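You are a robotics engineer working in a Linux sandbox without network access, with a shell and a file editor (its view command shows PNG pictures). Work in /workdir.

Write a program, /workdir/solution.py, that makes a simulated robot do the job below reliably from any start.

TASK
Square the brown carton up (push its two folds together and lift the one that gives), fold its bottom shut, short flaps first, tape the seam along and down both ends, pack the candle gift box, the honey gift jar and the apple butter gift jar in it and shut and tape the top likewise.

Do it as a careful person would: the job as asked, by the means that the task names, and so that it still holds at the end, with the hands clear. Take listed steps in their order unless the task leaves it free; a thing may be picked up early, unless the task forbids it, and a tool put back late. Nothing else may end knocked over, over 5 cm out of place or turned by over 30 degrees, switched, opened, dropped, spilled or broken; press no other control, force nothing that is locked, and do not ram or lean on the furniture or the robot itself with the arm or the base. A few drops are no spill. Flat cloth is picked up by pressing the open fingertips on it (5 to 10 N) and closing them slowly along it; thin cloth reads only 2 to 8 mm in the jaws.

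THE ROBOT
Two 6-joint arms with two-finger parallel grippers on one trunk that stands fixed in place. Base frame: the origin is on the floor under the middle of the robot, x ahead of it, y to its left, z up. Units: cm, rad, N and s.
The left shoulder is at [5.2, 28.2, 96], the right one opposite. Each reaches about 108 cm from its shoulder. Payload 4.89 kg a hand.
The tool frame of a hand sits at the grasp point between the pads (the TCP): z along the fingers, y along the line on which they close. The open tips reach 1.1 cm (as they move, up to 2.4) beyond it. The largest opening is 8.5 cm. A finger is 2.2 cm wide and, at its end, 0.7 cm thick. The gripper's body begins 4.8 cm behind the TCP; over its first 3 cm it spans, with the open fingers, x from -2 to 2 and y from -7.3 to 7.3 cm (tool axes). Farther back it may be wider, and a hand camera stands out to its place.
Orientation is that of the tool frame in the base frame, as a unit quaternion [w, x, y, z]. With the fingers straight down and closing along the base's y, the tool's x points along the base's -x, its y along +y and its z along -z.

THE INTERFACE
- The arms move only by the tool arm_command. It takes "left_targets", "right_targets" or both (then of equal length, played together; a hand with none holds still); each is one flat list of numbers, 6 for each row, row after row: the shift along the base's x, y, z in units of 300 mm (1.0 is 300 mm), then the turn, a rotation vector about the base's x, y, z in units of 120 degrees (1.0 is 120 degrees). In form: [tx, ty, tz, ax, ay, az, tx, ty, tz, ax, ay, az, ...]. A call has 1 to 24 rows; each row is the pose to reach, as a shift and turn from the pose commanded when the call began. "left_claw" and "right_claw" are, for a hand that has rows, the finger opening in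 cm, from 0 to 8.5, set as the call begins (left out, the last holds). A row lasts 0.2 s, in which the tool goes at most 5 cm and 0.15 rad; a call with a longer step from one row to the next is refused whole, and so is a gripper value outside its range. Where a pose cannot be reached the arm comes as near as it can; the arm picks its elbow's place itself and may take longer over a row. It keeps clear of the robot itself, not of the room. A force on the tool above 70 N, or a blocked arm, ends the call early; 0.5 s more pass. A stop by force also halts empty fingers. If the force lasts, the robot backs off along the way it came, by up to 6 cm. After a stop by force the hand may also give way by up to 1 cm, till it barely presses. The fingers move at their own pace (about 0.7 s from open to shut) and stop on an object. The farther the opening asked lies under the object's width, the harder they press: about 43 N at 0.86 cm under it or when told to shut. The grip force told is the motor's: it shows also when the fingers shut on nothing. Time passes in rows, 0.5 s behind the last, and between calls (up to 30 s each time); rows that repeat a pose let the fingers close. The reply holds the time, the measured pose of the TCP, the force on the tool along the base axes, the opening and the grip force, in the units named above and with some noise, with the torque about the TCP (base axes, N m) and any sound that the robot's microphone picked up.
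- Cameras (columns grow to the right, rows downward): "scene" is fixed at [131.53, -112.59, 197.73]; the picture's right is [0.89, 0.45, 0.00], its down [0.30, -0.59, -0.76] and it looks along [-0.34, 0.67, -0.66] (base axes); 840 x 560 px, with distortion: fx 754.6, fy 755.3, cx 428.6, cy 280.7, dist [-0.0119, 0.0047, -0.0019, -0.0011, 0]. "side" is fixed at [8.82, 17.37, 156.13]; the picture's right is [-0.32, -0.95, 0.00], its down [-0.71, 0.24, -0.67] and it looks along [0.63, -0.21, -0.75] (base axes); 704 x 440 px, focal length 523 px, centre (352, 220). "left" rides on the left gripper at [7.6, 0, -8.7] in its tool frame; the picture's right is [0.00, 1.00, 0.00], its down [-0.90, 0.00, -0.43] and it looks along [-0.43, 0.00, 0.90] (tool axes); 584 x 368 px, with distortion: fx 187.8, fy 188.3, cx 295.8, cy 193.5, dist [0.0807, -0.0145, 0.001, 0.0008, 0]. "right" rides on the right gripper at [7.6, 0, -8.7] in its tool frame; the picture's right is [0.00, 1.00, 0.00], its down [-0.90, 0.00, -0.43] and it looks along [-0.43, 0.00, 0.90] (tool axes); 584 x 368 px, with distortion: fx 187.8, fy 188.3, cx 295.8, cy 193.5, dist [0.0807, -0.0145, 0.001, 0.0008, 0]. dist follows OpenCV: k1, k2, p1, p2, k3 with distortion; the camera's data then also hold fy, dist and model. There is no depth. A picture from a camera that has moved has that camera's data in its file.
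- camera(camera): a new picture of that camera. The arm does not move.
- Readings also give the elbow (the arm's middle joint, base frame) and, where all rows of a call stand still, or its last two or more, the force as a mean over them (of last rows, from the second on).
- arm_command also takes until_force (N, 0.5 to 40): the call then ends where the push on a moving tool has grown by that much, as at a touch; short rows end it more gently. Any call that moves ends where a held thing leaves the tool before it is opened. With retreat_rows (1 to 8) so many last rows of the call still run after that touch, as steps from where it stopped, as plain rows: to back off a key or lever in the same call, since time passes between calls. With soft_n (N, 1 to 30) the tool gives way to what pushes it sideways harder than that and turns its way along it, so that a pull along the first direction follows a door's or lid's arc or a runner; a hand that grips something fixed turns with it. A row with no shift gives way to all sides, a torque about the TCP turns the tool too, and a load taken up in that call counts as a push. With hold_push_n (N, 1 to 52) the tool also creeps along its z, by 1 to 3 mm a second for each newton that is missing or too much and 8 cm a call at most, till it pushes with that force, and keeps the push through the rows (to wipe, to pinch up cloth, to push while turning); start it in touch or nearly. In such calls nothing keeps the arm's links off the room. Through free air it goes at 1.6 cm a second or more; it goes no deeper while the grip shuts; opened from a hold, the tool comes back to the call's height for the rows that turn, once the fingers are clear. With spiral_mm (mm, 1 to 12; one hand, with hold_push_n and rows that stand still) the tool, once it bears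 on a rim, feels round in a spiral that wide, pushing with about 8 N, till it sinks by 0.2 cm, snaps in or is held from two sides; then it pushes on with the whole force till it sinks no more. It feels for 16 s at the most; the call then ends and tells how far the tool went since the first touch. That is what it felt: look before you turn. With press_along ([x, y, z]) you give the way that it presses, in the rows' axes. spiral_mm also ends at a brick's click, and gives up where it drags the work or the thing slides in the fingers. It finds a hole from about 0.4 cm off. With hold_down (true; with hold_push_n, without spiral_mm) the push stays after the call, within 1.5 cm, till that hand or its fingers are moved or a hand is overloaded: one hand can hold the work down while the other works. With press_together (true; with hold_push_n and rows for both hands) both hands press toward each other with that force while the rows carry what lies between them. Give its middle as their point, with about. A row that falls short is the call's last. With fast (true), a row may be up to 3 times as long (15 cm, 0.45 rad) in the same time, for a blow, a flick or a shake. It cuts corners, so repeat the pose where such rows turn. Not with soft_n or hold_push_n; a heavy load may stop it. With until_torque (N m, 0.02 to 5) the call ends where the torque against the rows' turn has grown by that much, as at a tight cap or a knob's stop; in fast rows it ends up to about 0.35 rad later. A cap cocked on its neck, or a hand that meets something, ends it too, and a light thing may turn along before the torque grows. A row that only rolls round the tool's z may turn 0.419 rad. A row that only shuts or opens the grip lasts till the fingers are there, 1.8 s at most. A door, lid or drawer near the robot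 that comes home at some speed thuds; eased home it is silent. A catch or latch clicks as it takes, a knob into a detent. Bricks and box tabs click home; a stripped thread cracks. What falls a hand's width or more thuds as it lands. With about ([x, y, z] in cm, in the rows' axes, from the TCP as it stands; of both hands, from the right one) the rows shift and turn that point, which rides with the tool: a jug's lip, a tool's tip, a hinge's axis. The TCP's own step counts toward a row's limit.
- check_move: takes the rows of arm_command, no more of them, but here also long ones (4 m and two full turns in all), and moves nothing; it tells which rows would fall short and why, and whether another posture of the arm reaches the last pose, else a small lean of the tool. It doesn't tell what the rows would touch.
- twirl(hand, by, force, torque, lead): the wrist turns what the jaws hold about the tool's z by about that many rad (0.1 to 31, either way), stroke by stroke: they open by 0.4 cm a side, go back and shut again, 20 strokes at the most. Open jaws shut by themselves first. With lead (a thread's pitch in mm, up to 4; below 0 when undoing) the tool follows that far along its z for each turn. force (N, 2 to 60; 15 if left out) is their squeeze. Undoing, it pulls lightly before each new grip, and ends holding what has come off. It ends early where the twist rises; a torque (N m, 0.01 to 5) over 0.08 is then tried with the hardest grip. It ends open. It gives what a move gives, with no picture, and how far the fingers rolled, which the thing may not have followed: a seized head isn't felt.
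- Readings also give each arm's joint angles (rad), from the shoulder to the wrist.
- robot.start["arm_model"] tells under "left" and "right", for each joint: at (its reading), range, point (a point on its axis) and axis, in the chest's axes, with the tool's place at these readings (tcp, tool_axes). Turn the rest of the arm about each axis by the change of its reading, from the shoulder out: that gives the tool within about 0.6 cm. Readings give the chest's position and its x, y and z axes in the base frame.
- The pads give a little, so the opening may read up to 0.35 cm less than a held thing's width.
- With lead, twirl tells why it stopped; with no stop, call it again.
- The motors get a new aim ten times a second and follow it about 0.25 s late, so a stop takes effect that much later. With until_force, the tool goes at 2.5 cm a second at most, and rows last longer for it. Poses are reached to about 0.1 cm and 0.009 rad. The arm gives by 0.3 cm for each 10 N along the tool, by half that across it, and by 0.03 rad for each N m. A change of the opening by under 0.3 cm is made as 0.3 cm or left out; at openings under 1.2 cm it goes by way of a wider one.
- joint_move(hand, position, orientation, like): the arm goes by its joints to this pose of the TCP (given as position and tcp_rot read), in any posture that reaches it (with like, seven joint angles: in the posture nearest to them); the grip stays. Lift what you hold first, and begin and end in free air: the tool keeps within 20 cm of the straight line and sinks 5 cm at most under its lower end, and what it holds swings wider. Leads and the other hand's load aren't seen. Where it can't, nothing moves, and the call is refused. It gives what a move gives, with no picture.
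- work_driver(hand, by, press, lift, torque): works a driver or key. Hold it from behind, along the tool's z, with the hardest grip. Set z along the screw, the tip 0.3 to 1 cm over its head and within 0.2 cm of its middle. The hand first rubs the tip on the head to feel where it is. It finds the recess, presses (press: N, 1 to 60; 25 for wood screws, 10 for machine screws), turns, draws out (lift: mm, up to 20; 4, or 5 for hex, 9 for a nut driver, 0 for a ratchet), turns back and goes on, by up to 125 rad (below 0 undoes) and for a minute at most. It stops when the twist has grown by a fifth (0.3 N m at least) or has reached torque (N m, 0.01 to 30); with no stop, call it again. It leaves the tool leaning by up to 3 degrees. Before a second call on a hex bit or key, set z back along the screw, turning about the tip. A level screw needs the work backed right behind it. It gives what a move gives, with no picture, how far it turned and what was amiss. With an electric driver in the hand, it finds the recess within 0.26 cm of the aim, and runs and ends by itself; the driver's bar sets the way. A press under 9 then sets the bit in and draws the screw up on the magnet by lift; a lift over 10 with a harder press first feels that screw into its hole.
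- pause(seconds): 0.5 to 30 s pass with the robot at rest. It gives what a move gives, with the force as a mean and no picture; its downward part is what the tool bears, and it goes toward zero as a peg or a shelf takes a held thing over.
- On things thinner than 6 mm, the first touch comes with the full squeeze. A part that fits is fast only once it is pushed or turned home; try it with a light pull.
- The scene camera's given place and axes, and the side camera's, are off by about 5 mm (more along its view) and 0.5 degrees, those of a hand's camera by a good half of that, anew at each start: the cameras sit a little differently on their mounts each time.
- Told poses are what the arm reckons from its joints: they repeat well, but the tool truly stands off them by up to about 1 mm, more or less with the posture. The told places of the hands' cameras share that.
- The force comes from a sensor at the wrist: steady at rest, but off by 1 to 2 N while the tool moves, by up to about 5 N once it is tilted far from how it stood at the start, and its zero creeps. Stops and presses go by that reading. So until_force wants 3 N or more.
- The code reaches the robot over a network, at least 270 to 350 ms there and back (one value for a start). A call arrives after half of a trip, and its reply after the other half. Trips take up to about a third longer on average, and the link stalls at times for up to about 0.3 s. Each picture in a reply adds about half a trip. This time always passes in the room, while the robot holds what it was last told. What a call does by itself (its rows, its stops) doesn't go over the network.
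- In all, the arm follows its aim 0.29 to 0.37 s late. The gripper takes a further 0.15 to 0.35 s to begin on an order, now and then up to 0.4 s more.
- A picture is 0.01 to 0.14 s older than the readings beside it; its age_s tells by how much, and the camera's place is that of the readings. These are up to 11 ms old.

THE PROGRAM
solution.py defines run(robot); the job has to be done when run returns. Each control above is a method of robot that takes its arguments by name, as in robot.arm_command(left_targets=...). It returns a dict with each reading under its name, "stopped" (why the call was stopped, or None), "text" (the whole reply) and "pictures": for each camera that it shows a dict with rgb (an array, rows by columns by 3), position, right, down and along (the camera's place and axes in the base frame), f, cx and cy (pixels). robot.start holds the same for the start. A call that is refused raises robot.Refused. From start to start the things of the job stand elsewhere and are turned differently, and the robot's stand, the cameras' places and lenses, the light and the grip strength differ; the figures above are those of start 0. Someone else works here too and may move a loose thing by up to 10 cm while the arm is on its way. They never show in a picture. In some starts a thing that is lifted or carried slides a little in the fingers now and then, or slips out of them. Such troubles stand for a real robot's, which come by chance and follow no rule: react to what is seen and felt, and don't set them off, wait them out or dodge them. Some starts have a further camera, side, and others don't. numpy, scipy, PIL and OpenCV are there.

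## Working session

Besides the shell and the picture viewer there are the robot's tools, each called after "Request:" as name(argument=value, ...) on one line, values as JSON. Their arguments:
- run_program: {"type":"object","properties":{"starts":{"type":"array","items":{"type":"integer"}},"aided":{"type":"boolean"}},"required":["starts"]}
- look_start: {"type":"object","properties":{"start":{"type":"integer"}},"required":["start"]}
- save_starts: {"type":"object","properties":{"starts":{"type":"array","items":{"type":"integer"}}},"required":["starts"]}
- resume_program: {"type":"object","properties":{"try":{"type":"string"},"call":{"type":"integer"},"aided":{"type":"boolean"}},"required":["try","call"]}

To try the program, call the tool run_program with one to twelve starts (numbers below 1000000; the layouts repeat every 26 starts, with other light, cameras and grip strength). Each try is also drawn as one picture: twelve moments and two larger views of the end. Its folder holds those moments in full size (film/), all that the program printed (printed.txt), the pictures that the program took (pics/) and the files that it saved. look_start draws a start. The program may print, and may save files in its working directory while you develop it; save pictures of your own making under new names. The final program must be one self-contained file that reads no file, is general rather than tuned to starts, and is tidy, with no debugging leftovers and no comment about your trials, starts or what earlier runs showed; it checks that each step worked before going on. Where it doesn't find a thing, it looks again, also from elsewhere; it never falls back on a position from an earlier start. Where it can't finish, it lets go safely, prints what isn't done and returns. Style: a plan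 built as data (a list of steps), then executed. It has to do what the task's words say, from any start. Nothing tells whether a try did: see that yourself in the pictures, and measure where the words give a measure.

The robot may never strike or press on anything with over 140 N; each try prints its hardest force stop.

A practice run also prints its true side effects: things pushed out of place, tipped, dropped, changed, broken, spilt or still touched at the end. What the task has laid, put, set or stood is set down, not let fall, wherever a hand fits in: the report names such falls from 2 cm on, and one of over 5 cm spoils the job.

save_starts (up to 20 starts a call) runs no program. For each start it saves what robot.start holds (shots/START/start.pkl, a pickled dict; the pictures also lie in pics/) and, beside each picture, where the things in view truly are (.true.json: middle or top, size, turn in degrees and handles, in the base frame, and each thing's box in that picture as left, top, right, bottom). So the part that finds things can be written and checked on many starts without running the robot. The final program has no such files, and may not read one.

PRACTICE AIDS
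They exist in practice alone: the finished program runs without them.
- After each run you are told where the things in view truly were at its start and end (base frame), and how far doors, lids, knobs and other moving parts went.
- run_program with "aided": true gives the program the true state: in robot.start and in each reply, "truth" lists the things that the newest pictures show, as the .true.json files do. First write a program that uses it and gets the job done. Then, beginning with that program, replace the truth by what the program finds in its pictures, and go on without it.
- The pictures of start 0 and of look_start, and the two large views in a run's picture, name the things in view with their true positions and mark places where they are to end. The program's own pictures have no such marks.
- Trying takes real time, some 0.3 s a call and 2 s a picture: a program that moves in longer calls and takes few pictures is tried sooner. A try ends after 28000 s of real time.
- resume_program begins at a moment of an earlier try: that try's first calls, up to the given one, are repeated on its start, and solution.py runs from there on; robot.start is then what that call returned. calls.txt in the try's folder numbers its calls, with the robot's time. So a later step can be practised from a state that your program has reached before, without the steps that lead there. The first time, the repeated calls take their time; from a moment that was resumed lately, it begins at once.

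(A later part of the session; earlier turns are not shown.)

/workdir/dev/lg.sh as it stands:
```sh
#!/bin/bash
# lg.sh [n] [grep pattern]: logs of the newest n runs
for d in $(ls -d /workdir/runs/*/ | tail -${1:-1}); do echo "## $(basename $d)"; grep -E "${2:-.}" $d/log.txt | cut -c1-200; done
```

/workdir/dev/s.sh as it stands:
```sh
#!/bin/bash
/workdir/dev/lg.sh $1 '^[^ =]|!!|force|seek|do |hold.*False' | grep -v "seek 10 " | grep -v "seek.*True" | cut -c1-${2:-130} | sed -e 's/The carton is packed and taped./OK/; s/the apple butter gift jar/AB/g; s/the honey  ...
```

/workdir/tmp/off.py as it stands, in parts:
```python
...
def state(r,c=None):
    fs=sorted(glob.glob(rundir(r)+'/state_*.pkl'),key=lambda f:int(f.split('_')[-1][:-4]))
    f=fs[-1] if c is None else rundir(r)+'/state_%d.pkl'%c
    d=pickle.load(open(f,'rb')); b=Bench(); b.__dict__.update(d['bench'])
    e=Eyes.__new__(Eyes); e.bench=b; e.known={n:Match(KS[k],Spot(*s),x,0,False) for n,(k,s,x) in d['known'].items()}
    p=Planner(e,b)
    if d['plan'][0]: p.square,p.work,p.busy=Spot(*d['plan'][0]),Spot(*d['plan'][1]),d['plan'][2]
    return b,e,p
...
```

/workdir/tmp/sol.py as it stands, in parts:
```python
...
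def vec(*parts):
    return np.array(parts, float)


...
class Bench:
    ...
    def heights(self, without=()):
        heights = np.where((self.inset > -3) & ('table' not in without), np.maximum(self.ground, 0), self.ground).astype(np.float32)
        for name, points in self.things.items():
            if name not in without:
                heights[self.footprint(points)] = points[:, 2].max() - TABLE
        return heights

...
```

Request:
run_program(starts=[26,27,28,29,30,31,32,33,34,35,36,37], aided=false)

```text
start 26: the program ran to its end; ended at 1270 s after 485 calls; force stops 0; side effects: none; picture: runs/062_start26/film.png
truly, at the start (base frame, cm): brown carton middle [76.7, -4.6, 74.2], turned -45.0 degrees; candle gift box middle [64.0, 22.7, 75.6], turned 66.0 degrees; brown carton inside top [73.2, -8.1, 81.8], turned -45.0 degrees; honey gift jar middle [59.3, -0.3, 77.0], turned 151.0 degrees; apple butter gift jar middle [46.3, 17.0, 77.0], turned 174.0 degrees; brown carton left bottom flap middle [67.9, -8.5, 74.8], turned to 0.0 degrees (shut 90.0, open 0.0); brown carton front bottom flap middle [70.1, -11.2, 74.2], turned to 0.0 degrees (shut 90.0, open 0.0); brown carton back bottom flap middle [80.7, -21.8, 75.1], turned to 0.0 degrees (shut 90.0, open 0.0); brown carton left wall middle [74.2, -2.1, 74.8], turned to 2.0 degrees (shut 90.0, open 0.0)
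truly, at the end (base frame, cm): brown carton middle [71.5, -2.1, 79.7], turned -48.0 degrees; candle gift box middle [70.1, -11.5, 76.3], turned 44.0 degrees; honey gift jar middle [68.0, -4.4, 77.4], turned -153.0 degrees; brown carton back top flap middle [63.2, -10.1, 85.3], turned to 90.2 degrees (shut 90.0, open 0.0); brown carton right top flap middle [70.8, -12.9, 84.9], turned to 90.3 degrees (shut 90.0, open 0.0); brown carton back wall middle [60.3, -12.7, 79.7], turned to 91.2 degrees (shut 90.0, open 0.0); brown carton right wall middle [73.4, -15.7, 79.7], turned to 88.7 degrees (shut 90.0, open 0.0)
truly, parts that move: brown carton left bottom flap turns from 90 (shut) to 0 (open) degrees: 0 at the start, 0 to 147.9 on the way, 89.7 at the end; brown carton front bottom flap turns from 90 (shut) to 0 (open) degrees: 0 at the start, 0 to 90.3 on the way, 90 at the end; brown carton back bottom flap turns from 90 (shut) to 0 (open) degrees: 0 at the start, 0 to 90.3 on the way, 90 at the end; brown carton left wall turns from 90 (shut) to 0 (open) degrees: 2 at the start, 2 to 134.1 on the way, 88.7 at the end; brown carton right bottom flap turns from 90 (shut) to 0 (open) degrees: -0 at the start, -0.1 to 153.9 on the way, 89.7 at the end; brown carton right wall turns from 90 (shut) to 0 (open) degrees: 2 at the start, 2 to 134.1 on the way, 88.7 at the end; brown carton back wall turns from 90 (shut) to 0 (open) degrees: 178 at the start, 45.9 to 178 on the way, 91.2 at the end; brown carton left top flap turns from 90 (shut) to 0 (open) degrees: 0 at the start, 0 to 150.8 on the way, 91.5 at the end

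start 27: the program ran to its end; ended at 1203 s after 440 calls; force stops 0; side effects: none; picture: runs/062_start27/film.png
truly, at the start (base frame, cm): brown carton middle [83.2, -16.5, 74.2], turned -55.0 degrees; candle gift box middle [78.0, 6.9, 75.6], turned 0.0 degrees; brown carton inside top [79.1, -19.4, 81.8], turned -55.0 degrees; honey gift jar middle [52.8, -12.4, 77.0], turned 55.0 degrees; apple butter gift jar middle [55.9, 9.8, 77.0], turned -60.0 degrees; brown carton back bottom flap middle [84.2, -34.2, 75.1], turned to 0.0 degrees (shut 90.0, open 0.0); brown carton right bottom flap middle [86.5, -36.8, 74.4], turned to -0.0 degrees (shut 90.0, open 0.0); brown carton front bottom flap middle [75.5, -21.9, 74.2], turned to 0.0 degrees (shut 90.0, open 0.0); brown carton left bottom flap middle [73.8, -18.8, 74.8], turned to 0.0 degrees (shut 90.0, open 0.0); brown carton back wall middle [91.8, -28.8, 75.1], turned to 178.0 degrees (shut 90.0, open 0.0); brown carton right wall middle [93.9, -31.6, 74.4], turned to 2.0 degrees (shut 90.0, open 0.0); brown carton left wall middle [81.2, -13.6, 74.8], turned to 2.0 degrees (shut 90.0, open 0.0)
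truly, at the end (base frame, cm): brown carton middle [70.8, -4.7, 79.7], turned -47.0 degrees; candle gift box middle [69.5, -14.4, 76.3], turned 45.0 degrees; brown carton inside top [65.2, -9.9, 74.8], turned -47.0 degrees; honey gift jar middle [67.5, -7.5, 77.4], turned 139.0 degrees; apple butter gift jar middle [62.9, -11.9, 77.4], turned -177.0 degrees; brown carton back top flap middle [62.4, -12.6, 85.3], turned to 90.3 degrees (shut 90.0, open 0.0); brown carton right top flap middle [70.3, -15.3, 84.8], turned to 92.0 degrees (shut 90.0, open 0.0); brown carton back wall middle [59.6, -15.2, 79.7], turned to 90.3 degrees (shut 90.0, open 0.0); brown carton right wall middle [72.9, -18.1, 79.7], turned to 89.7 degrees (shut 90.0, open 0.0); brown carton front top flap middle [68.0, -7.3, 85.3], turned to 90.1 degrees (shut 90.0, open 0.0); brown carton left top flap middle [60.2, -4.6, 84.9], turned to 90.0 degrees (shut 90.0, open 0.0)
truly, parts that move: brown carton back bottom flap turns from 90 (shut) to 0 (open) degrees: 0 at the start, 0 to 90.3 on the way, 90 at the end; brown carton right bottom flap turns from 90 (shut) to 0 (open) degrees: -0 at the start, -0.1 to 143 on the way, 89.7 at the end; brown carton front bottom flap turns from 90 (shut) to 0 (open) degrees: 0 at the start, 0 to 90.3 on the way, 90 at the end; brown carton left bottom flap turns from 90 (shut) to 0 (open) degrees: 0 at the start, 0 to 156.2 on the way, 91.9 at the end; brown carton back wall turns from 90 (shut) to 0 (open) degrees: 178 at the start, 46.7 to 178 on the way, 90.3 at the end; brown carton right wall turns from 90 (shut) to 0 (open) degrees: 2 at the start, 2 to 133.3 on the way, 89.7 at the end; brown carton left wall turns from 90 (shut) to 0 (open) degrees: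 2 at the start, 2 to 133.3 on the way, 89.7 at the end; brown carton right top flap turns from 90 (shut) to 0 (open) degrees: -0 at the start, -0 to 151.5 on the way, 92 at the end

start 28: the program ran to its end; ended at 1244 s after 444 calls; force stops 0; side effects: none; picture: runs/062_start28/film.png
truly, at the start (base frame, cm): brown carton middle [79.5, -13.8, 74.2], turned -35.0 degrees; candle gift box middle [69.3, 11.3, 75.6], turned 137.0 degrees; brown carton inside top [76.6, -17.8, 81.8], turned -35.0 degrees; honey gift jar middle [56.4, -12.6, 77.0], turned 9.0 degrees; apple butter gift jar middle [65.1, 0.4, 77.0], turned -51.0 degrees; brown carton left bottom flap middle [71.4, -19.1, 74.8], turned to 0.0 degrees (shut 90.0, open 0.0); brown carton front bottom flap middle [74.0, -21.4, 74.2], turned to 0.0 degrees (shut 90.0, open 0.0); brown carton back bottom flap middle [86.3, -30.1, 75.1], turned to 0.0 degrees (shut 90.0, open 0.0); brown carton right bottom flap middle [89.3, -31.8, 74.4], turned to -0.0 degrees (shut 90.0, open 0.0); brown carton left wall middle [76.6, -11.7, 74.8], turned to 2.0 degrees (shut 90.0, open 0.0); brown carton back wall middle [91.7, -22.4, 75.1], turned to 178.0 degrees (shut 90.0, open 0.0); brown carton right wall middle [94.6, -24.5, 74.4], turned to 2.0 degrees (shut 90.0, open 0.0)
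truly, at the end (base frame, cm): brown carton middle [71.3, -3.2, 79.7], turned -48.0 degrees; candle gift box middle [69.6, -13.0, 76.3], turned 44.0 degrees; brown carton inside top [65.6, -8.3, 74.8], turned -48.0 degrees; honey gift jar middle [67.8, -6.0, 77.4], turned 92.0 degrees; apple butter gift jar middle [63.2, -10.0, 77.4], turned -169.0 degrees; brown carton back top flap middle [63.1, -11.3, 85.3], turned to 90.2 degrees (shut 90.0, open 0.0); brown carton right top flap middle [70.6, -14.1, 84.8], turned to 92.0 degrees (shut 90.0, open 0.0); brown carton back wall middle [60.3, -13.8, 79.7], turned to 92.0 degrees (shut 90.0, open 0.0); brown carton right wall middle [73.3, -16.8, 79.7], turned to 88.0 degrees (shut 90.0, open 0.0); brown carton front top flap middle [68.5, -5.7, 85.3], turned to 90.3 degrees (shut 90.0, open 0.0)
truly, parts that move: brown carton left bottom flap turns from 90 (shut) to 0 (open) degrees: 0 at the start, 0 to 150.8 on the way, 89.7 at the end; brown carton front bottom flap turns from 90 (shut) to 0 (open) degrees: 0 at the start, 0 to 90.4 on the way, 90 at the end; brown carton back bottom flap turns from 90 (shut) to 0 (open) degrees: 0 at the start, 0 to 90.3 on the way, 90 at the end; brown carton right bottom flap turns from 90 (shut) to 0 (open) degrees: -0 at the start, -0.1 to 148.6 on the way, 89.7 at the end; brown carton left wall turns from 90 (shut) to 0 (open) degrees: 2 at the start, 2 to 133.8 on the way, 88 at the end; brown carton back wall turns from 90 (shut) to 0 (open) degrees: 178 at the start, 46.2 to 178 on the way, 92 at the end; brown carton right wall turns from 90 (shut) to 0 (open) degrees: 2 at the start, 2 to 133.8 on the way, 88 at the end; brown carton right top flap turns from 90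 (shut) to 0 (open) degrees: -0 at the start, -0 to 151.4 on the way, 92 at the end

start 29: the program ran to its end; ended at 1174 s after 440 calls; force stops 0; side effects: none; picture: runs/062_start29/film.png
truly, at the start (base frame, cm): brown carton middle [86.4, -9.2, 74.2], turned -108.0 degrees; candle gift box middle [68.0, 12.2, 75.6], turned -175.0 degrees; brown carton inside top [81.7, -7.7, 81.8], turned -108.0 degrees; honey gift jar middle [62.3, -10.5, 77.0], turned 165.0 degrees; apple butter gift jar middle [47.4, 0.1, 77.0], turned -125.0 degrees; brown carton right bottom flap middle [72.0, -23.9, 74.4], turned to -0.0 degrees (shut 90.0, open 0.0); brown carton back bottom flap middle [72.7, -20.5, 75.1], turned to 0.0 degrees (shut 90.0, open 0.0); brown carton right wall middle [80.5, -26.8, 74.4], turned to 2.0 degrees (shut 90.0, open 0.0); brown carton back wall middle [81.6, -23.4, 75.1], turned to 178.0 degrees (shut 90.0, open 0.0); brown carton left bottom flap middle [79.0, -3.0, 74.8], turned to 0.0 degrees (shut 90.0, open 0.0); brown carton front bottom flap middle [77.5, -6.3, 74.2], turned to 0.0 degrees (shut 90.0, open 0.0); brown carton right top flap middle [89.1, -29.6, 74.4], turned to -0.0 degrees (shut 90.0, open 0.0); brown carton back top flap middle [90.6, -26.4, 75.1], turned to 0.0 degrees (shut 90.0, open 0.0)
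truly, at the end (base frame, cm): brown carton middle [71.5, -3.1, 79.7], turned -45.0 degrees; candle gift box middle [70.2, -12.1, 76.3], turned -134.0 degrees; brown carton inside top [66.0, -8.5, 74.8], turned -45.0 degrees; honey gift jar middle [68.1, -5.3, 77.4], turned -109.0 degrees; apple butter gift jar middle [63.0, -10.5, 77.4], turned 140.0 degrees; brown carton back top flap middle [63.3, -11.3, 85.3], turned to 89.9 degrees (shut 90.0, open 0.0); brown carton right top flap middle [71.2, -13.8, 84.9], turned to 89.7 degrees (shut 90.0, open 0.0); brown carton back wall middle [60.6, -14.0, 79.7], turned to 90.6 degrees (shut 90.0, open 0.0); brown carton right wall middle [73.9, -16.5, 79.7], turned to 89.4 degrees (shut 90.0, open 0.0); brown carton front top flap middle [68.7, -5.8, 85.3], turned to 89.9 degrees (shut 90.0, open 0.0)
truly, parts that move: brown carton right bottom flap turns from 90 (shut) to 0 (open) degrees: -0 at the start, -0 to 148.9 on the way, 89.7 at the end; brown carton back bottom flap turns from 90 (shut) to 0 (open) degrees: 0 at the start, 0 to 90.3 on the way, 90 at the end; brown carton right wall turns from 90 (shut) to 0 (open) degrees: 2 at the start, 2 to 133 on the way, 89.4 at the end; brown carton back wall turns from 90 (shut) to 0 (open) degrees: 178 at the start, 47 to 178 on the way, 90.6 at the end; brown carton left bottom flap turns from 90 (shut) to 0 (open) degrees: 0 at the start, 0 to 151.3 on the way, 89.7 at the end; brown carton front bottom flap turns from 90 (shut) to 0 (open) degrees: 0 at the start, 0 to 90.3 on the way, 90 at the end; brown carton right top flap turns from 90 (shut) to 0 (open) degrees: -0 at the start, -0 to 147.2 on the way, 89.7 at the end; brown carton back top flap turns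 from 90 (shut) to 0 (open) degrees: 0 at the start, -79.8 to 90.3 on the way, 89.9 at the end

start 30: the program ran to its end; ended at 687 s after 244 calls; force stops 1, the hardest at 74 N; side effects: none; picture: runs/062_start30/film.png
truly, at the start (base frame, cm): brown carton middle [38.5, -50.5, 74.2], turned -88.0 degrees; candle gift box middle [45.9, -13.2, 75.6], turned -161.0 degrees; brown carton inside top [33.5, -50.7, 81.8], turned -88.0 degrees; honey gift jar middle [47.9, -29.1, 77.0], turned 128.0 degrees; apple butter gift jar middle [35.1, -27.9, 77.0], turned 146.0 degrees; brown carton left top flap middle [47.4, -46.7, 74.8], turned to 0.0 degrees (shut 90.0, open 0.0); brown carton left wall middle [38.4, -47.0, 74.8], turned to 2.0 degrees (shut 90.0, open 0.0); brown carton front top flap middle [47.9, -50.2, 74.2], turned to 0.0 degrees (shut 90.0, open 0.0); brown carton left bottom flap middle [29.4, -47.4, 74.8], turned to 0.0 degrees (shut 90.0, open 0.0); brown carton front bottom flap middle [29.1, -50.9, 74.2], turned to 0.0 degrees (shut 90.0, open 0.0); brown carton back top flap middle [48.4, -65.2, 75.1], turned to 0.0 degrees (shut 90.0, open 0.0); brown carton back wall middle [39.0, -65.5, 75.1], turned to 178.0 degrees (shut 90.0, open 0.0); brown carton right top flap middle [48.1, -68.7, 74.4], turned to -0.0 degrees (shut 90.0, open 0.0); brown carton right wall middle [39.2, -69.0, 74.4], turned to 2.0 degrees (shut 90.0, open 0.0); brown carton back bottom flap middle [29.7, -65.9, 75.1], turned to 0.0 degrees (shut 90.0, open 0.0); brown carton right bottom flap middle [30.2, -69.4, 74.4], turned to -0.0 degrees (shut 90.0, open 0.0)
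truly, at the end (base frame, cm): brown carton middle [53.3, -19.6, 87.1], turned -49.0 degrees; candle gift box middle [70.3, -117.2, 75.6], turned 27.0 degrees; brown carton inside top [59.1, -14.5, 92.1], turned -49.0 degrees; honey gift jar middle [90.2, -40.5, 77.0], turned 129.0 degrees; apple butter gift jar middle [82.2, -28.0, 77.0], turned 150.0 degrees; brown carton left bottom flap middle [54.3, -9.1, 92.3], turned to 90.9 degrees (shut 90.0, open 0.0); brown carton left wall middle [51.9, -6.2, 87.1], turned to 88.6 degrees (shut 90.0, open 0.0); brown carton front bottom flap middle [55.6, -17.6, 95.0], turned to 53.3 degrees (shut 90.0, open 0.0); brown carton back bottom flap middle [62.8, -11.7, 95.0], turned to 53.3 degrees (shut 90.0, open 0.0); red tape gun middle [52.1, -86.1, 76.9], turned -5.0 degrees; brown carton back wall middle [65.1, -9.7, 87.1], turned to 91.4 degrees (shut 90.0, open 0.0); leaflet middle [27.7, -98.1, 87.3], turned -74.0 degrees; brown carton left top flap middle [51.8, -6.2, 78.2], turned to -0.0 degrees (shut 90.0, open 0.0); brown carton right bottom flap middle [64.1, -20.1, 92.3], turned to 90.7 degrees (shut 90.0, open 0.0); brown carton front top flap middle [53.4, -19.5, 77.8], turned to 1.5 degrees (shut 90.0, open 0.0); brown carton back top flap middle [65.1, -9.7, 77.8], turned to -0.3 degrees (shut 90.0, open 0.0)
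truly, parts that move: brown carton left top flap turns from 90 (shut) to 0 (open) degrees: 0 at the start, 0 to 0 on the way, -0 at the end; brown carton left wall turns from 90 (shut) to 0 (open) degrees: 2 at the start, 2 to 133.3 on the way, 88.6 at the end; brown carton front top flap turns from 90 (shut) to 0 (open) degrees: 0 at the start, 0 to 1.5 on the way, 1.5 at the end; brown carton left bottom flap turns from 90 (shut) to 0 (open) degrees: 0 at the start, 0 to 149.9 on the way, 90.9 at the end; brown carton front bottom flap turns from 90 (shut) to 0 (open) degrees: 0 at the start, -1.4 to 90.4 on the way, 53.3 at the end; brown carton back top flap turns from 90 (shut) to 0 (open) degrees: 0 at the start, -0.3 to 0.4 on the way, -0.3 at the end; brown carton back wall turns from 90 (shut) to 0 (open) degrees: 178 at the start, 46.7 to 178 on the way, 91.4 at the end; brown carton right top flap turns from 90 (shut) to 0 (open) degrees: -0 at the start, -0 to -0 on the way, -0 at the end

start 31: the program ran to its end; ended at 1170 s after 441 calls; force stops 0; side effects: none; picture: runs/062_start31/film.png
truly, at the start (base frame, cm): brown carton middle [74.1, -10.1, 74.2], turned -44.0 degrees; candle gift box middle [66.8, 16.4, 75.6], turned -161.0 degrees; brown carton inside top [70.6, -13.6, 81.8], turned -44.0 degrees; honey gift jar middle [70.0, 31.6, 77.0], turned 102.0 degrees; apple butter gift jar middle [50.4, 12.0, 77.0], turned -52.0 degrees; brown carton left bottom flap middle [65.3, -14.1, 74.8], turned to 0.0 degrees (shut 90.0, open 0.0); brown carton front bottom flap middle [67.5, -16.8, 74.2], turned to 0.0 degrees (shut 90.0, open 0.0); brown carton left wall middle [71.6, -7.6, 74.8], turned to 2.0 degrees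 (shut 90.0, open 0.0); brown carton left top flap middle [77.8, -1.2, 74.8], turned to 0.0 degrees (shut 90.0, open 0.0); brown carton back bottom flap middle [78.2, -27.3, 75.1], turned to 0.0 degrees (shut 90.0, open 0.0); brown carton front top flap middle [80.6, -3.4, 74.2], turned to 0.0 degrees (shut 90.0, open 0.0)
truly, at the end (base frame, cm): brown carton middle [73.1, -0.2, 79.7], turned -49.0 degrees; candle gift box middle [70.9, -10.1, 76.3], turned -137.0 degrees; brown carton inside top [67.3, -5.3, 74.8], turned -49.0 degrees; honey gift jar middle [69.1, -3.1, 77.4], turned 145.0 degrees; apple butter gift jar middle [64.2, -7.5, 77.4], turned -166.0 degrees; brown carton back top flap middle [64.5, -7.9, 85.3], turned to 89.9 degrees (shut 90.0, open 0.0); brown carton right top flap middle [72.2, -10.8, 84.9], turned to 90.5 degrees (shut 90.0, open 0.0); brown carton back wall middle [61.6, -10.4, 79.7], turned to 90.3 degrees (shut 90.0, open 0.0); brown carton right wall middle [74.7, -13.7, 79.7], turned to 89.7 degrees (shut 90.0, open 0.0)
truly, parts that move: brown carton left bottom flap turns from 90 (shut) to 0 (open) degrees: 0 at the start, 0 to 150.7 on the way, 89.7 at the end; brown carton front bottom flap turns from 90 (shut) to 0 (open) degrees: 0 at the start, 0 to 90.4 on the way, 90 at the end; brown carton left wall turns from 90 (shut) to 0 (open) degrees: 2 at the start, 2 to 133.4 on the way, 89.7 at the end; brown carton left top flap turns from 90 (shut) to 0 (open) degrees: 0 at the start, 0 to 148.8 on the way, 90.3 at the end; brown carton back bottom flap turns from 90 (shut) to 0 (open) degrees: 0 at the start, 0 to 90.4 on the way, 90 at the end; brown carton front top flap turns from 90 (shut) to 0 (open) degrees: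 0 at the start, -78.5 to 90.3 on the way, 90.2 at the end; brown carton right wall turns from 90 (shut) to 0 (open) degrees: 2 at the start, 2 to 133.4 on the way, 89.7 at the end; brown carton back wall turns from 90 (shut) to 0 (open) degrees: 178 at the start, 46.6 to 178 on the way, 90.3 at the end

start 32: the program ran to its end; ended at 1281 s after 465 calls; force stops 0; side effects: none; picture: runs/062_start32/film.png
truly, at the start (base frame, cm): brown carton middle [79.3, -7.2, 74.2], turned 62.0 degrees; candle gift box middle [59.8, 24.4, 75.6], turned 75.0 degrees; brown carton inside top [83.7, -9.6, 81.8], turned 62.0 degrees; honey gift jar middle [61.4, 6.6, 77.0], turned 134.0 degrees; apple butter gift jar middle [52.7, 15.2, 77.0], turned -134.0 degrees; brown carton left top flap middle [69.7, -6.0, 74.8], turned to 0.0 degrees (shut 90.0, open 0.0); brown carton left wall middle [77.6, -10.3, 74.8], turned to 2.0 degrees (shut 90.0, open 0.0); brown carton front top flap middle [71.1, -2.7, 74.2], turned to 0.0 degrees (shut 90.0, open 0.0); brown carton left bottom flap middle [85.6, -14.6, 74.8], turned to 0.0 degrees (shut 90.0, open 0.0); brown carton back top flap middle [78.2, 10.5, 75.1], turned to 0.0 degrees (shut 90.0, open 0.0); brown carton front bottom flap middle [87.6, -11.7, 74.2], turned to 0.0 degrees (shut 90.0, open 0.0)
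truly, at the end (base frame, cm): brown carton middle [74.1, 0.3, 79.7], turned -49.0 degrees; candle gift box middle [72.7, -9.2, 76.3], turned 41.0 degrees; brown carton inside top [68.3, -4.7, 74.8], turned -49.0 degrees; honey gift jar middle [70.8, -2.3, 77.4], turned -165.0 degrees; apple butter gift jar middle [66.1, -6.4, 77.4], turned 112.0 degrees; brown carton back top flap middle [65.6, -7.5, 85.3], turned to 90.0 degrees (shut 90.0, open 0.0); brown carton right top flap middle [73.2, -10.4, 84.8], turned to 91.8 degrees (shut 90.0, open 0.0); brown carton back wall middle [62.7, -10.0, 79.7], turned to 91.1 degrees (shut 90.0, open 0.0)
truly, parts that move: brown carton left top flap turns from 90 (shut) to 0 (open) degrees: 0 at the start, 0 to 147.5 on the way, 90 at the end; brown carton left wall turns from 90 (shut) to 0 (open) degrees: 2 at the start, 2 to 133.9 on the way, 88.9 at the end; brown carton front top flap turns from 90 (shut) to 0 (open) degrees: 0 at the start, -77.8 to 90.3 on the way, 90.3 at the end; brown carton left bottom flap turns from 90 (shut) to 0 (open) degrees: 0 at the start, 0 to 154.6 on the way, 90.8 at the end; brown carton back top flap turns from 90 (shut) to 0 (open) degrees: 0 at the start, -79.8 to 90.3 on the way, 90 at the end; brown carton front bottom flap turns from 90 (shut) to 0 (open) degrees: 0 at the start, 0 to 90.3 on the way, 90 at the end; brown carton back wall turns from 90 (shut) to 0 (open) degrees: 178 at the start, 46.1 to 178 on the way, 91.1 at the end; brown carton back bottom flap turns from 90 (shut) to 0 (open) degrees: 0 at the start, 0 to 90.3 on the way, 90 at the end

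start 33: the program ran to its end; ended at 1212 s after 447 calls; force stops 0; side effects: none; picture: runs/062_start33/film.png
truly, at the start (base frame, cm): brown carton middle [81.8, -18.4, 74.2], turned -38.0 degrees; candle gift box middle [78.0, 9.3, 75.6], turned 51.0 degrees; brown carton inside top [78.8, -22.3, 81.8], turned -38.0 degrees; honey gift jar middle [54.8, 8.7, 77.0], turned 113.0 degrees; apple butter gift jar middle [65.8, 1.8, 77.0], turned -21.0 degrees; brown carton left bottom flap middle [73.5, -23.4, 74.8], turned to 0.0 degrees (shut 90.0, open 0.0); brown carton front bottom flap middle [76.1, -25.8, 74.2], turned to 0.0 degrees (shut 90.0, open 0.0); brown carton left wall middle [79.0, -16.3, 74.8], turned to 2.0 degrees (shut 90.0, open 0.0); brown carton left top flap middle [84.5, -9.2, 74.8], turned to 0.0 degrees (shut 90.0, open 0.0); brown carton back bottom flap middle [87.9, -35.0, 75.1], turned to 0.0 degrees (shut 90.0, open 0.0); brown carton front top flap middle [87.5, -11.0, 74.2], turned to 0.0 degrees (shut 90.0, open 0.0)
truly, at the end (base frame, cm): brown carton middle [73.4, 0.9, 79.7], turned -48.0 degrees; candle gift box middle [71.5, -9.0, 76.3], turned 44.0 degrees; brown carton inside top [67.7, -4.3, 74.8], turned -48.0 degrees; honey gift jar middle [69.7, -2.0, 77.4], turned 176.0 degrees; apple butter gift jar middle [64.9, -6.6, 77.4], turned -137.0 degrees; brown carton back top flap middle [65.1, -7.1, 85.3], turned to 90.3 degrees (shut 90.0, open 0.0); brown carton right top flap middle [72.8, -9.9, 84.8], turned to 92.2 degrees (shut 90.0, open 0.0); brown carton back wall middle [62.3, -9.7, 79.7], turned to 91.3 degrees (shut 90.0, open 0.0)
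truly, parts that move: brown carton left bottom flap turns from 90 (shut) to 0 (open) degrees: 0 at the start, 0 to 154.5 on the way, 90.8 at the end; brown carton front bottom flap turns from 90 (shut) to 0 (open) degrees: 0 at the start, 0 to 90.4 on the way, 90 at the end; brown carton left wall turns from 90 (shut) to 0 (open) degrees: 2 at the start, 2 to 133.5 on the way, 88.7 at the end; brown carton left top flap turns from 90 (shut) to 0 (open) degrees: 0 at the start, 0 to 147.5 on the way, 90 at the end; brown carton back bottom flap turns from 90 (shut) to 0 (open) degrees: 0 at the start, 0 to 90.3 on the way, 90 at the end; brown carton front top flap turns from 90 (shut) to 0 (open) degrees: 0 at the start, -77.8 to 90.3 on the way, 89.9 at the end; brown carton back wall turns from 90 (shut) to 0 (open) degrees: 178 at the start, 46.5 to 178 on the way, 91.3 at the end; brown carton right bottom flap turns from 90 (shut) to 0 (open) degrees: -0 at the start, -0.1 to 146.7 on the way, 89.7 at the end

start 34: the program ran to its end; ended at 1185 s after 454 calls; force stops 0; side effects: none; picture: runs/062_start34/film.png
truly, at the start (base frame, cm): brown carton middle [76.7, -11.7, 74.2], turned -45.0 degrees; candle gift box middle [55.6, 14.8, 75.6], turned 95.0 degrees; brown carton inside top [73.2, -15.2, 81.8], turned -45.0 degrees; honey gift jar middle [52.5, -12.9, 77.0], turned -116.0 degrees; apple butter gift jar middle [49.5, 2.4, 77.0], turned 84.0 degrees; brown carton back bottom flap middle [80.7, -28.9, 75.1], turned to 0.0 degrees (shut 90.0, open 0.0); brown carton front bottom flap middle [70.1, -18.3, 74.2], turned to 0.0 degrees (shut 90.0, open 0.0); brown carton left bottom flap middle [67.9, -15.5, 74.8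], turned to 0.0 degrees (shut 90.0, open 0.0); brown carton right bottom flap middle [83.4, -31.1, 74.4], turned to -0.0 degrees (shut 90.0, open 0.0); brown carton back wall middle [87.3, -22.3, 75.1], turned to 178.0 degrees (shut 90.0, open 0.0)
truly, at the end (base frame, cm): brown carton middle [71.1, -3.8, 79.7], turned -47.0 degrees; candle gift box middle [69.8, -13.4, 76.3], turned -135.0 degrees; honey gift jar middle [67.8, -6.4, 77.4], turned -34.0 degrees; apple butter gift jar middle [63.0, -11.1, 77.4], turned -33.0 degrees; brown carton back top flap middle [62.9, -11.9, 85.3], turned to 90.3 degrees (shut 90.0, open 0.0); brown carton right top flap middle [70.6, -14.5, 84.8], turned to 91.9 degrees (shut 90.0, open 0.0); brown carton back wall middle [60.1, -14.5, 79.7], turned to 90.9 degrees (shut 90.0, open 0.0); brown carton right wall middle [73.3, -17.3, 79.7], turned to 89.1 degrees (shut 90.0, open 0.0); brown carton front top flap middle [68.3, -6.4, 85.3], turned to 90.3 degrees (shut 90.0, open 0.0); brown carton left top flap middle [60.6, -3.7, 84.9], turned to 90.0 degrees (shut 90.0, open 0.0)
truly, parts that move: brown carton back bottom flap turns from 90 (shut) to 0 (open) degrees: 0 at the start, 0 to 90.3 on the way, 90 at the end; brown carton front bottom flap turns from 90 (shut) to 0 (open) degrees: 0 at the start, 0 to 90.3 on the way, 90 at the end; brown carton left bottom flap turns from 90 (shut) to 0 (open) degrees: 0 at the start, 0 to 151.3 on the way, 89.7 at the end; brown carton right bottom flap turns from 90 (shut) to 0 (open) degrees: -0 at the start, -0.1 to 147.7 on the way, 89.7 at the end; brown carton back wall turns from 90 (shut) to 0 (open) degrees: 178 at the start, 45.9 to 178 on the way, 90.9 at the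 end; brown carton right wall turns from 90 (shut) to 0 (open) degrees: 2 at the start, 2 to 134.1 on the way, 89.1 at the end; brown carton right top flap turns from 90 (shut) to 0 (open) degrees: -0 at the start, -0 to 151.2 on the way, 91.9 at the end; brown carton left top flap turns from 90 (shut) to 0 (open) degrees: 0 at the start, 0 to 147.8 on the way, 90 at the end

start 35: the program ran to its end; ended at 1210 s after 449 calls; force stops 0; side effects: none; picture: runs/062_start35/film.png
truly, at the start (base frame, cm): brown carton middle [70.9, -8.2, 74.2], turned -29.0 degrees; candle gift box middle [86.1, 10.3, 75.6], turned -159.0 degrees; brown carton inside top [68.5, -12.6, 81.8], turned -29.0 degrees; honey gift jar middle [64.2, 12.8, 77.0], turned -163.0 degrees; apple butter gift jar middle [54.4, 17.3, 77.0], turned -157.0 degrees; brown carton left bottom flap middle [63.5, -14.4, 74.8], turned to 0.0 degrees (shut 90.0, open 0.0); brown carton front bottom flap middle [66.4, -16.5, 74.2], turned to 0.0 degrees (shut 90.0, open 0.0); brown carton back bottom flap middle [79.5, -23.6, 75.1], turned to 0.0 degrees (shut 90.0, open 0.0); brown carton left top flap middle [72.1, 1.4, 74.8], turned to 0.0 degrees (shut 90.0, open 0.0); brown carton right bottom flap middle [82.8, -25.0, 74.4], turned to -0.0 degrees (shut 90.0, open 0.0); brown carton front top flap middle [75.4, 0.0, 74.2], turned to 0.0 degrees (shut 90.0, open 0.0); brown carton left wall middle [67.8, -6.5, 74.8], turned to 2.0 degrees (shut 90.0, open 0.0); brown carton back wall middle [84.0, -15.4, 75.1], turned to 178.0 degrees (shut 90.0, open 0.0); brown carton right wall middle [87.1, -17.1, 74.4], turned to 2.0 degrees (shut 90.0, open 0.0)
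truly, at the end (base frame, cm): brown carton middle [72.0, -0.9, 79.7], turned -46.0 degrees; candle gift box middle [70.6, -10.0, 76.3], turned 46.0 degrees; brown carton inside top [66.4, -6.3, 74.8], turned -46.0 degrees; honey gift jar middle [68.2, -3.3, 77.4], turned -57.0 degrees; apple butter gift jar middle [63.4, -8.3, 77.4], turned 95.0 degrees; brown carton back top flap middle [63.9, -9.2, 85.3], turned to 90.3 degrees (shut 90.0, open 0.0); brown carton right top flap middle [71.6, -11.8, 84.9], turned to 90.0 degrees (shut 90.0, open 0.0); brown carton back wall middle [61.1, -11.8, 79.7], turned to 91.5 degrees (shut 90.0, open 0.0); brown carton right wall middle [74.3, -14.5, 79.7], turned to 88.5 degrees (shut 90.0, open 0.0)
truly, parts that move: brown carton left bottom flap turns from 90 (shut) to 0 (open) degrees: 0 at the start, 0 to 155.3 on the way, 91.3 at the end; brown carton front bottom flap turns from 90 (shut) to 0 (open) degrees: 0 at the start, -0.7 to 90.5 on the way, 90 at the end; brown carton back bottom flap turns from 90 (shut) to 0 (open) degrees: 0 at the start, -0.4 to 90.4 on the way, 90 at the end; brown carton left top flap turns from 90 (shut) to 0 (open) degrees: 0 at the start, 0 to 151.8 on the way, 92.2 at the end; brown carton right bottom flap turns from 90 (shut) to 0 (open) degrees: -0 at the start, -0.1 to 145.9 on the way, 89.7 at the end; brown carton front top flap turns from 90 (shut) to 0 (open) degrees: 0 at the start, -79.6 to 90.3 on the way, 90.3 at the end; brown carton left wall turns from 90 (shut) to 0 (open) degrees: 2 at the start, 2 to 133.5 on the way, 88.5 at the end; brown carton back wall turns from 90 (shut) to 0 (open) degrees: 178 at the start, 46.5 to 178 on the way, 91.5 at the end

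start 36: the program ran to its end; ended at 1161 s after 408 calls; force stops 0; side effects: none; picture: runs/062_start36/film.png
truly, at the start (base frame, cm): brown carton middle [79.6, -11.6, 74.2], turned -73.0 degrees; candle gift box middle [67.3, 4.6, 75.6], turned -43.0 degrees; brown carton inside top [74.8, -13.1, 81.8], turned -73.0 degrees; honey gift jar middle [75.3, 9.3, 77.0], turned -157.0 degrees; apple butter gift jar middle [52.2, 2.6, 77.0], turned -158.0 degrees; brown carton left bottom flap middle [69.9, -10.9, 74.8], turned to 0.0 degrees (shut 90.0, open 0.0); brown carton front bottom flap middle [70.6, -14.4, 74.2], turned to 0.0 degrees (shut 90.0, open 0.0); brown carton back bottom flap middle [75.1, -28.7, 75.1], turned to 0.0 degrees (shut 90.0, open 0.0); brown carton right bottom flap middle [76.5, -31.9, 74.4], turned to -0.0 degrees (shut 90.0, open 0.0); brown carton left wall middle [78.5, -8.2, 74.8], turned to 2.0 degrees (shut 90.0, open 0.0); brown carton back wall middle [84.1, -25.9, 75.1], turned to 178.0 degrees (shut 90.0, open 0.0)
truly, at the end (base frame, cm): brown carton middle [70.8, -4.1, 79.7], turned -45.0 degrees; honey gift jar middle [67.5, -6.6, 77.4], turned -150.0 degrees; apple butter gift jar middle [62.7, -11.5, 77.4], turned 88.0 degrees; red tape gun middle [107.0, -35.2, 76.9], turned 79.0 degrees
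truly, parts that move: brown carton left bottom flap turns from 90 (shut) to 0 (open) degrees: 0 at the start, 0 to 148.3 on the way, 89.9 at the end; brown carton front bottom flap turns from 90 (shut) to 0 (open) degrees: 0 at the start, 0 to 90.3 on the way, 90 at the end; brown carton back bottom flap turns from 90 (shut) to 0 (open) degrees: 0 at the start, 0 to 90.3 on the way, 90 at the end; brown carton right bottom flap turns from 90 (shut) to 0 (open) degrees: -0 at the start, -0 to 149.9 on the way, 89.7 at the end; brown carton left wall turns from 90 (shut) to 0 (open) degrees: 2 at the start, 2 to 133.4 on the way, 89.6 at the end; brown carton back wall turns from 90 (shut) to 0 (open) degrees: 178 at the start, 46.6 to 178 on the way, 90.4 at the end; brown carton right top flap turns from 90 (shut) to 0 (open) degrees: -0 at the start, -0 to 148 on the way, 89.9 at the end; brown carton right wall turns from 90 (shut) to 0 (open) degrees: 2 at the start, 2 to 133.4 on the way, 89.6 at the end

start 37: the program ran to its end; ended at 1191 s after 458 calls; force stops 0; side effects: none; picture: runs/062_start37/film.png
truly, at the start (base frame, cm): brown carton middle [76.7, -12.5, 74.2], turned -37.0 degrees; candle gift box middle [59.9, 10.0, 75.6], turned -35.0 degrees; brown carton inside top [73.7, -16.4, 81.8], turned -37.0 degrees; honey gift jar middle [64.0, 26.8, 77.0], turned 2.0 degrees; apple butter gift jar middle [49.7, -5.1, 77.0], turned 83.0 degrees; brown carton front bottom flap middle [71.1, -19.9, 74.2], turned to 0.0 degrees (shut 90.0, open 0.0); brown carton left bottom flap middle [68.5, -17.5, 74.8], turned to 0.0 degrees (shut 90.0, open 0.0); brown carton back bottom flap middle [83.0, -29.0, 75.1], turned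 to 0.0 degrees (shut 90.0, open 0.0); brown carton right bottom flap middle [86.0, -30.8, 74.4], turned to -0.0 degrees (shut 90.0, open 0.0); brown carton left wall middle [73.9, -10.3, 74.8], turned to 2.0 degrees (shut 90.0, open 0.0); brown carton back wall middle [88.7, -21.5, 75.1], turned to 178.0 degrees (shut 90.0, open 0.0); brown carton left top flap middle [79.4, -3.2, 74.8], turned to 0.0 degrees (shut 90.0, open 0.0); brown carton right wall middle [91.5, -23.7, 74.4], turned to 2.0 degrees (shut 90.0, open 0.0); brown carton front top flap middle [82.4, -5.0, 74.2], turned to 0.0 degrees (shut 90.0, open 0.0)
truly, at the end (base frame, cm): brown carton middle [70.8, -4.3, 79.7], turned -46.0 degrees; candle gift box middle [69.3, -14.2, 76.3], turned 45.0 degrees; honey gift jar middle [67.6, -7.1, 77.4], turned 45.0 degrees; apple butter gift jar middle [62.4, -12.0, 77.4], turned -12.0 degrees; brown carton back top flap middle [62.6, -12.4, 85.3], turned to 89.9 degrees (shut 90.0, open 0.0); brown carton right top flap middle [70.4, -15.0, 84.8], turned to 92.5 degrees (shut 90.0, open 0.0); brown carton back wall middle [59.9, -15.0, 79.7], turned to 91.0 degrees (shut 90.0, open 0.0); brown carton right wall middle [73.0, -17.8, 79.7], turned to 89.0 degrees (shut 90.0, open 0.0); brown carton front top flap middle [68.1, -6.9, 85.3], turned to 89.9 degrees (shut 90.0, open 0.0); brown carton left top flap middle [60.3, -4.3, 84.9], turned to 89.7 degrees (shut 90.0, open 0.0)
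truly, parts that move: brown carton front bottom flap turns from 90 (shut) to 0 (open) degrees: 0 at the start, 0 to 90.4 on the way, 90 at the end; brown carton left bottom flap turns from 90 (shut) to 0 (open) degrees: 0 at the start, 0 to 150 on the way, 89.7 at the end; brown carton back bottom flap turns from 90 (shut) to 0 (open) degrees: 0 at the start, 0 to 90.3 on the way, 90 at the end; brown carton right bottom flap turns from 90 (shut) to 0 (open) degrees: -0 at the start, -0.1 to 149.3 on the way, 89.7 at the end; brown carton left wall turns from 90 (shut) to 0 (open) degrees: 2 at the start, 2 to 133.3 on the way, 89 at the end; brown carton back wall turns from 90 (shut) to 0 (open) degrees: 178 at the start, 46.7 to 178 on the way, 91 at the end; brown carton left top flap turns from 90 (shut) to 0 (open) degrees: 0 at the start, 0 to 147.3 on the way, 89.7 at the end; brown carton right wall turns from 90 (shut) to 0 (open) degrees: 2 at the start, 2 to 133.3 on the way, 89 at the end
```

```bash
cd /workdir; dev/s.sh 12; sed -n '/tape the bottom/,$p' runs/062_start30/log.txt | cut -c1-130 | head -70
```

```text
062_start26 | clear the way: HO moved | !! 65 set_aside.pick ['SLIP z 8 34'] | clear the way: HO slip left hand | !! 370 gauge.travel ['SLIP z 23 10'] | tape the top: the tape gun slip right hand | do 388 drag | OK 
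062_start27 | do 135 drag | !! 414 down_near_end.roll ['heard: snap, rip'] | OK 
062_start28 | do 135 drag | OK 
062_start29 | do 134 drag | OK 
062_start30 | !! 23 set_aside.pick ['SLIP z 34 8'] | clear the way: AB slip right hand | !! 55 set_down.lower ['stopped in row 10 (right hand): the arm was blocked (forearm on something outside); the commanded pose i | clear the way: an arm was stopped: stopped in row 10 (right hand): the arm was blocked (forearm on something outside); the command | !! 57 set_down.lower ['stopped in row 9 (right hand): the arm was blocked (forearm on something outside); the commanded pose is | letting go: an arm was stopped: stopped in row 9 (right hand): the arm was blocked (forearm on something outside); the commanded p | clear the way: HO slip right hand | seek 65 honey gift jar False | !! 77 pick.approach ['stopped in row 6 (right hand): the arm was blocked (forearm on something outside); the commanded pose is | clear the way: an arm was stopped: stopped in row 6 (right hand): the arm was blocked (forearm on something outside); the commande | hold 188 [ 9.7 1.2 -6.8] pitch -0.1 False | tape the bottom: the tape gun has slid too far in the fingers | !! 192 put_back.travel ['stopped in row 22 (right hand): the force on the tool passed its limit at 74 N (the readings are from | letting go: an arm was stopped: stopped in row 22 (right hand): the force on the tool passed its limit at 74 N (the readings are f | tape the bottom: the tape gun slip right hand | !! 218 take.close_on ['stopped in row 3 (right hand): the arm was blocked (forearm on something outside); the commanded pose is | tape the bottom: an arm was stopped: stopped in row 3 (right hand): the arm was blocked (forearm on something outside); the comman | !! 231 look_from.travel ['stopped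 in row 7 (right hand): the arm was blocked (forearm on something outside); the commanded pose | tape the bottom: an arm was stopped: stopped in row 7 (right hand): the arm was blocked (forearm on something outside); the comman | !! 242 look_from.travel ['stopped in row 7 (right hand): the arm was blocked (forearm on something outside); the commanded pose | tape the bottom: an arm was stopped: stopped in row 7 (right hand): the arm was blocked (forearm on something outside); the comman | Not done: tape the bottom; lay the carton on its side; stand it on its bottom; spread the long top flaps; pack CA 
062_start31 | !! 111 attempt2.fold_long_flaps ['SLIP z 23 23'] | do 118 drag | !! 256 set_down.travel ['SLIP z 10 34'] | pack CA: CA slip left hand | OK 
062_start32 | do 152 drag | OK 
062_start33 | do 137 drag | OK 
062_start34 | clear the way: HO moved | !! 295 pack.pick ['SLIP z 8 34'] | pack HO: HO slip left hand | OK 
062_start35 | do 135 drag | OK 
062_start36 | do 125 drag | !! 204 tape.lay_strip ['SLIP z 30 38', 'heard: thud'] | tape the bottom: the tape gun slip right hand | do 345 tip | do 355 drag | tape the top: the right hand did not meet what it felt for | do 367 drag | tape the top: the right hand did not meet what it felt for | do 379 drag | tape the top: the right hand did not meet what it felt for | do 391 drag | tape the top: the right hand did not meet what it felt for | do 403 drag | tape the top: the right hand did not meet what it felt for | Not done: tape the top; leave the tape gun in order; take the hands away 
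062_start37 | clear the way: CA moved | !! 136 gauge.travel ['SLIP z 30 14'] | tape the bottom: the tape gun slip right hand | do 154 drag | OK 
== tape the bottom call 166 t 459
   see 169 botup 59.1 -14.6 -45 [90, 90, 50, 52] s847.11  [-999, -999, -999, -999]
   tape 0.34 [0.02 0.  ]
   see 172 gun 35.1 -89.2 6  s128.46 
   see 175 gun 35.5 -88.6 6  s117.01 
   see 182 botup 59.2 -15.1 -47 [90, 90, 52, 52] s502.25  [-999, -999, -999, -999]
   hold 188 [ 9.7  1.2 -6.8] pitch -0.1 False
tape the bottom: the tape gun has slid too far in the fingers
   !! 192 put_back.travel ['stopped in row 22 (right hand): the force on the tool passed its limit at 74 N (the readings are from 
letting go: an arm was stopped: stopped in row 22 (right hand): the force on the tool passed its limit at 74 N (the readings are f
tape the bottom: the tape gun has slipped from the right hand
   see 200 botup 59.2 -14.6 -45 [90, 90, 49, 52] s846.75  [-999, -999, -999, -999]
   see 207 gun 42.6 -87.6 -5  s284.05 
   seek 207 tape gun True
   see 211 botup 59.0 -14.6 -46 [90, 90, 49, 52] s852.25  [-999, -999, -999, -999]
   tape 0.37 [0.03 0.01]
   see 214 gun 42.6 -87.6 -6  s126.21 
   see 217 gun 43.1 -86.8 -6  s117.67 
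   !! 218 take.close_on ['stopped in row 3 (right hand): the arm was blocked (forearm on something outside); the commanded pose is
tape the bottom: an arm was stopped: stopped in row 3 (right hand): the arm was blocked (forearm on something outside); the comman
   see 226 botup 59.0 -14.6 -46 [90, 90, 50, 52] s854.56  [-999, -999, -999, -999]
   tape 0.36 [0.01 0.05]
   see 229 gun 42.6 -87.4 -6  s134.22 
   !! 231 look_from.travel ['stopped in row 7 (right hand): the arm was blocked (forearm on something outside); the commanded pose
tape the bottom: an arm was stopped: stopped in row 7 (right hand): the arm was blocked (forearm on something outside); the comman
   see 237 botup 59.0 -14.5 -45 [90, 90, 50, 52] s851.05  [-999, -999, -999, -999]
   tape 0.36 [0.02 0.02]
   see 240 gun 42.6 -87.4 -6  s134.01 
   !! 242 look_from.travel ['stopped in row 7 (right hand): the arm was blocked (forearm on something outside); the commanded pose
tape the bottom: an arm was stopped: stopped in row 7 (right hand): the arm was blocked (forearm on something outside); the comman
Not done: tape the bottom; lay the carton on its side; stand it on its bottom; spread the long top flaps; pack the candle gift box
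```

View /workdir/runs/062_start30/film.png

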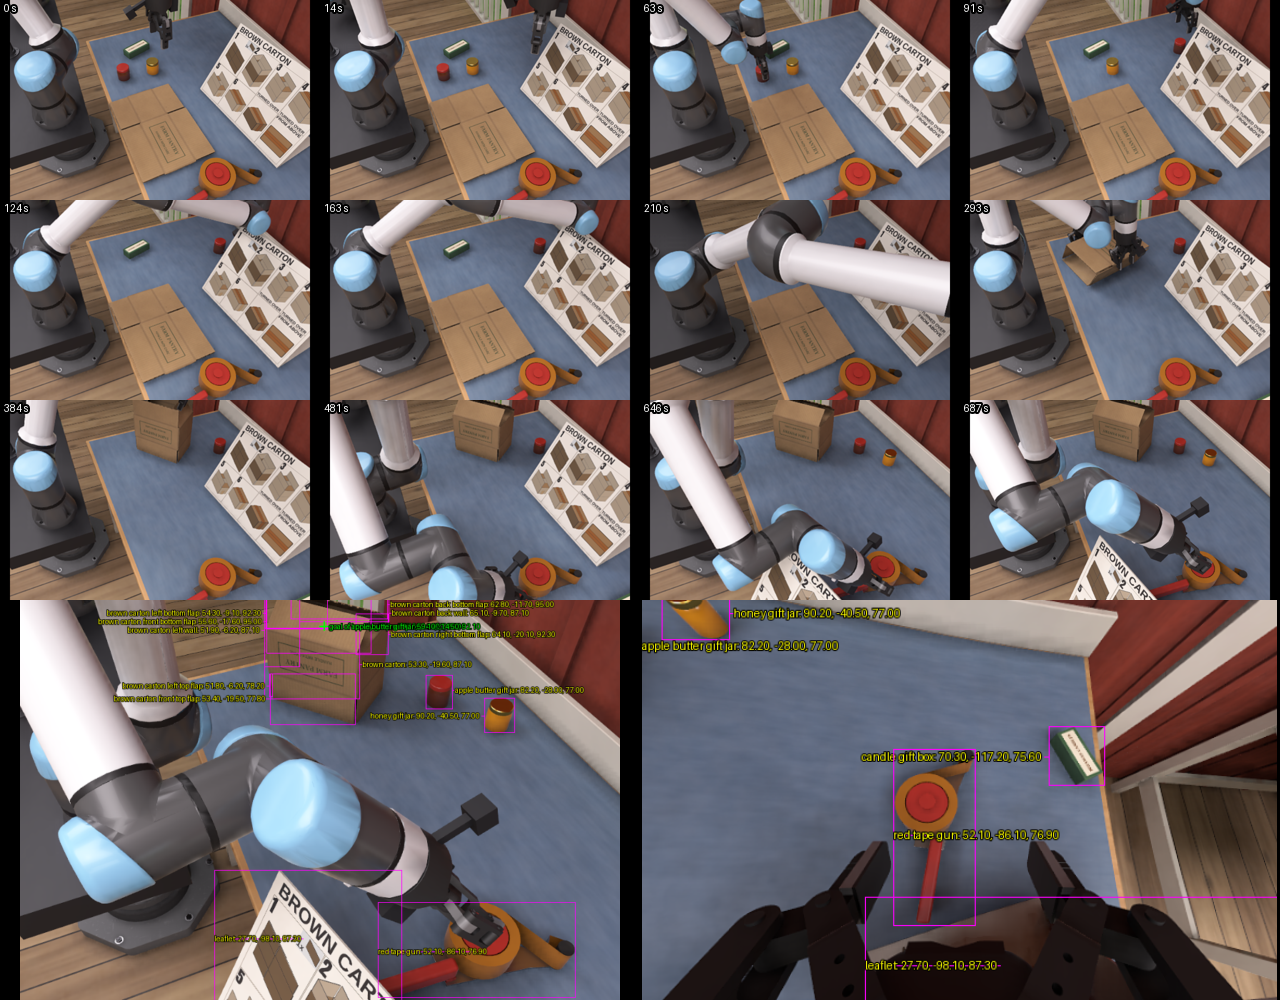

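```bash
cd /workdir/tmp; cat > t24.py <<'E'
from off import *
# bench map of a run: t24.py run [call]
ims=[]
for r in sys.argv[1:]:
    b,e,p=state(r,None)
    h=b.heights(); im=np.zeros((*h.shape,3),np.uint8); im[b.top]=(120,80,60)
    im[h>0]=np.column_stack([0*h[h>0],100+h[h>0]*5,100+h[h>0]*5]).clip(0,255)
    im=cv2.resize(im,None,fx=3,fy=3,interpolation=cv2.INTER_NEAREST)
    for q in ((6,42),(6,-42)): cv2.circle(im,tuple(int(x) for x in (vec(*q)-b.CORNER)*3),8,(255,255,255),-1)
    ims.append(np.rot90(im[:,:600],1)[:,::-1][:,90:])
cv2.imwrite('a.png',np.vstack(ims))
E
python3 t24.py 062_start30 $(basename $(ls -d ../runs/05[4-6]_start4 | tail -1))
```

```text
(no output)
```

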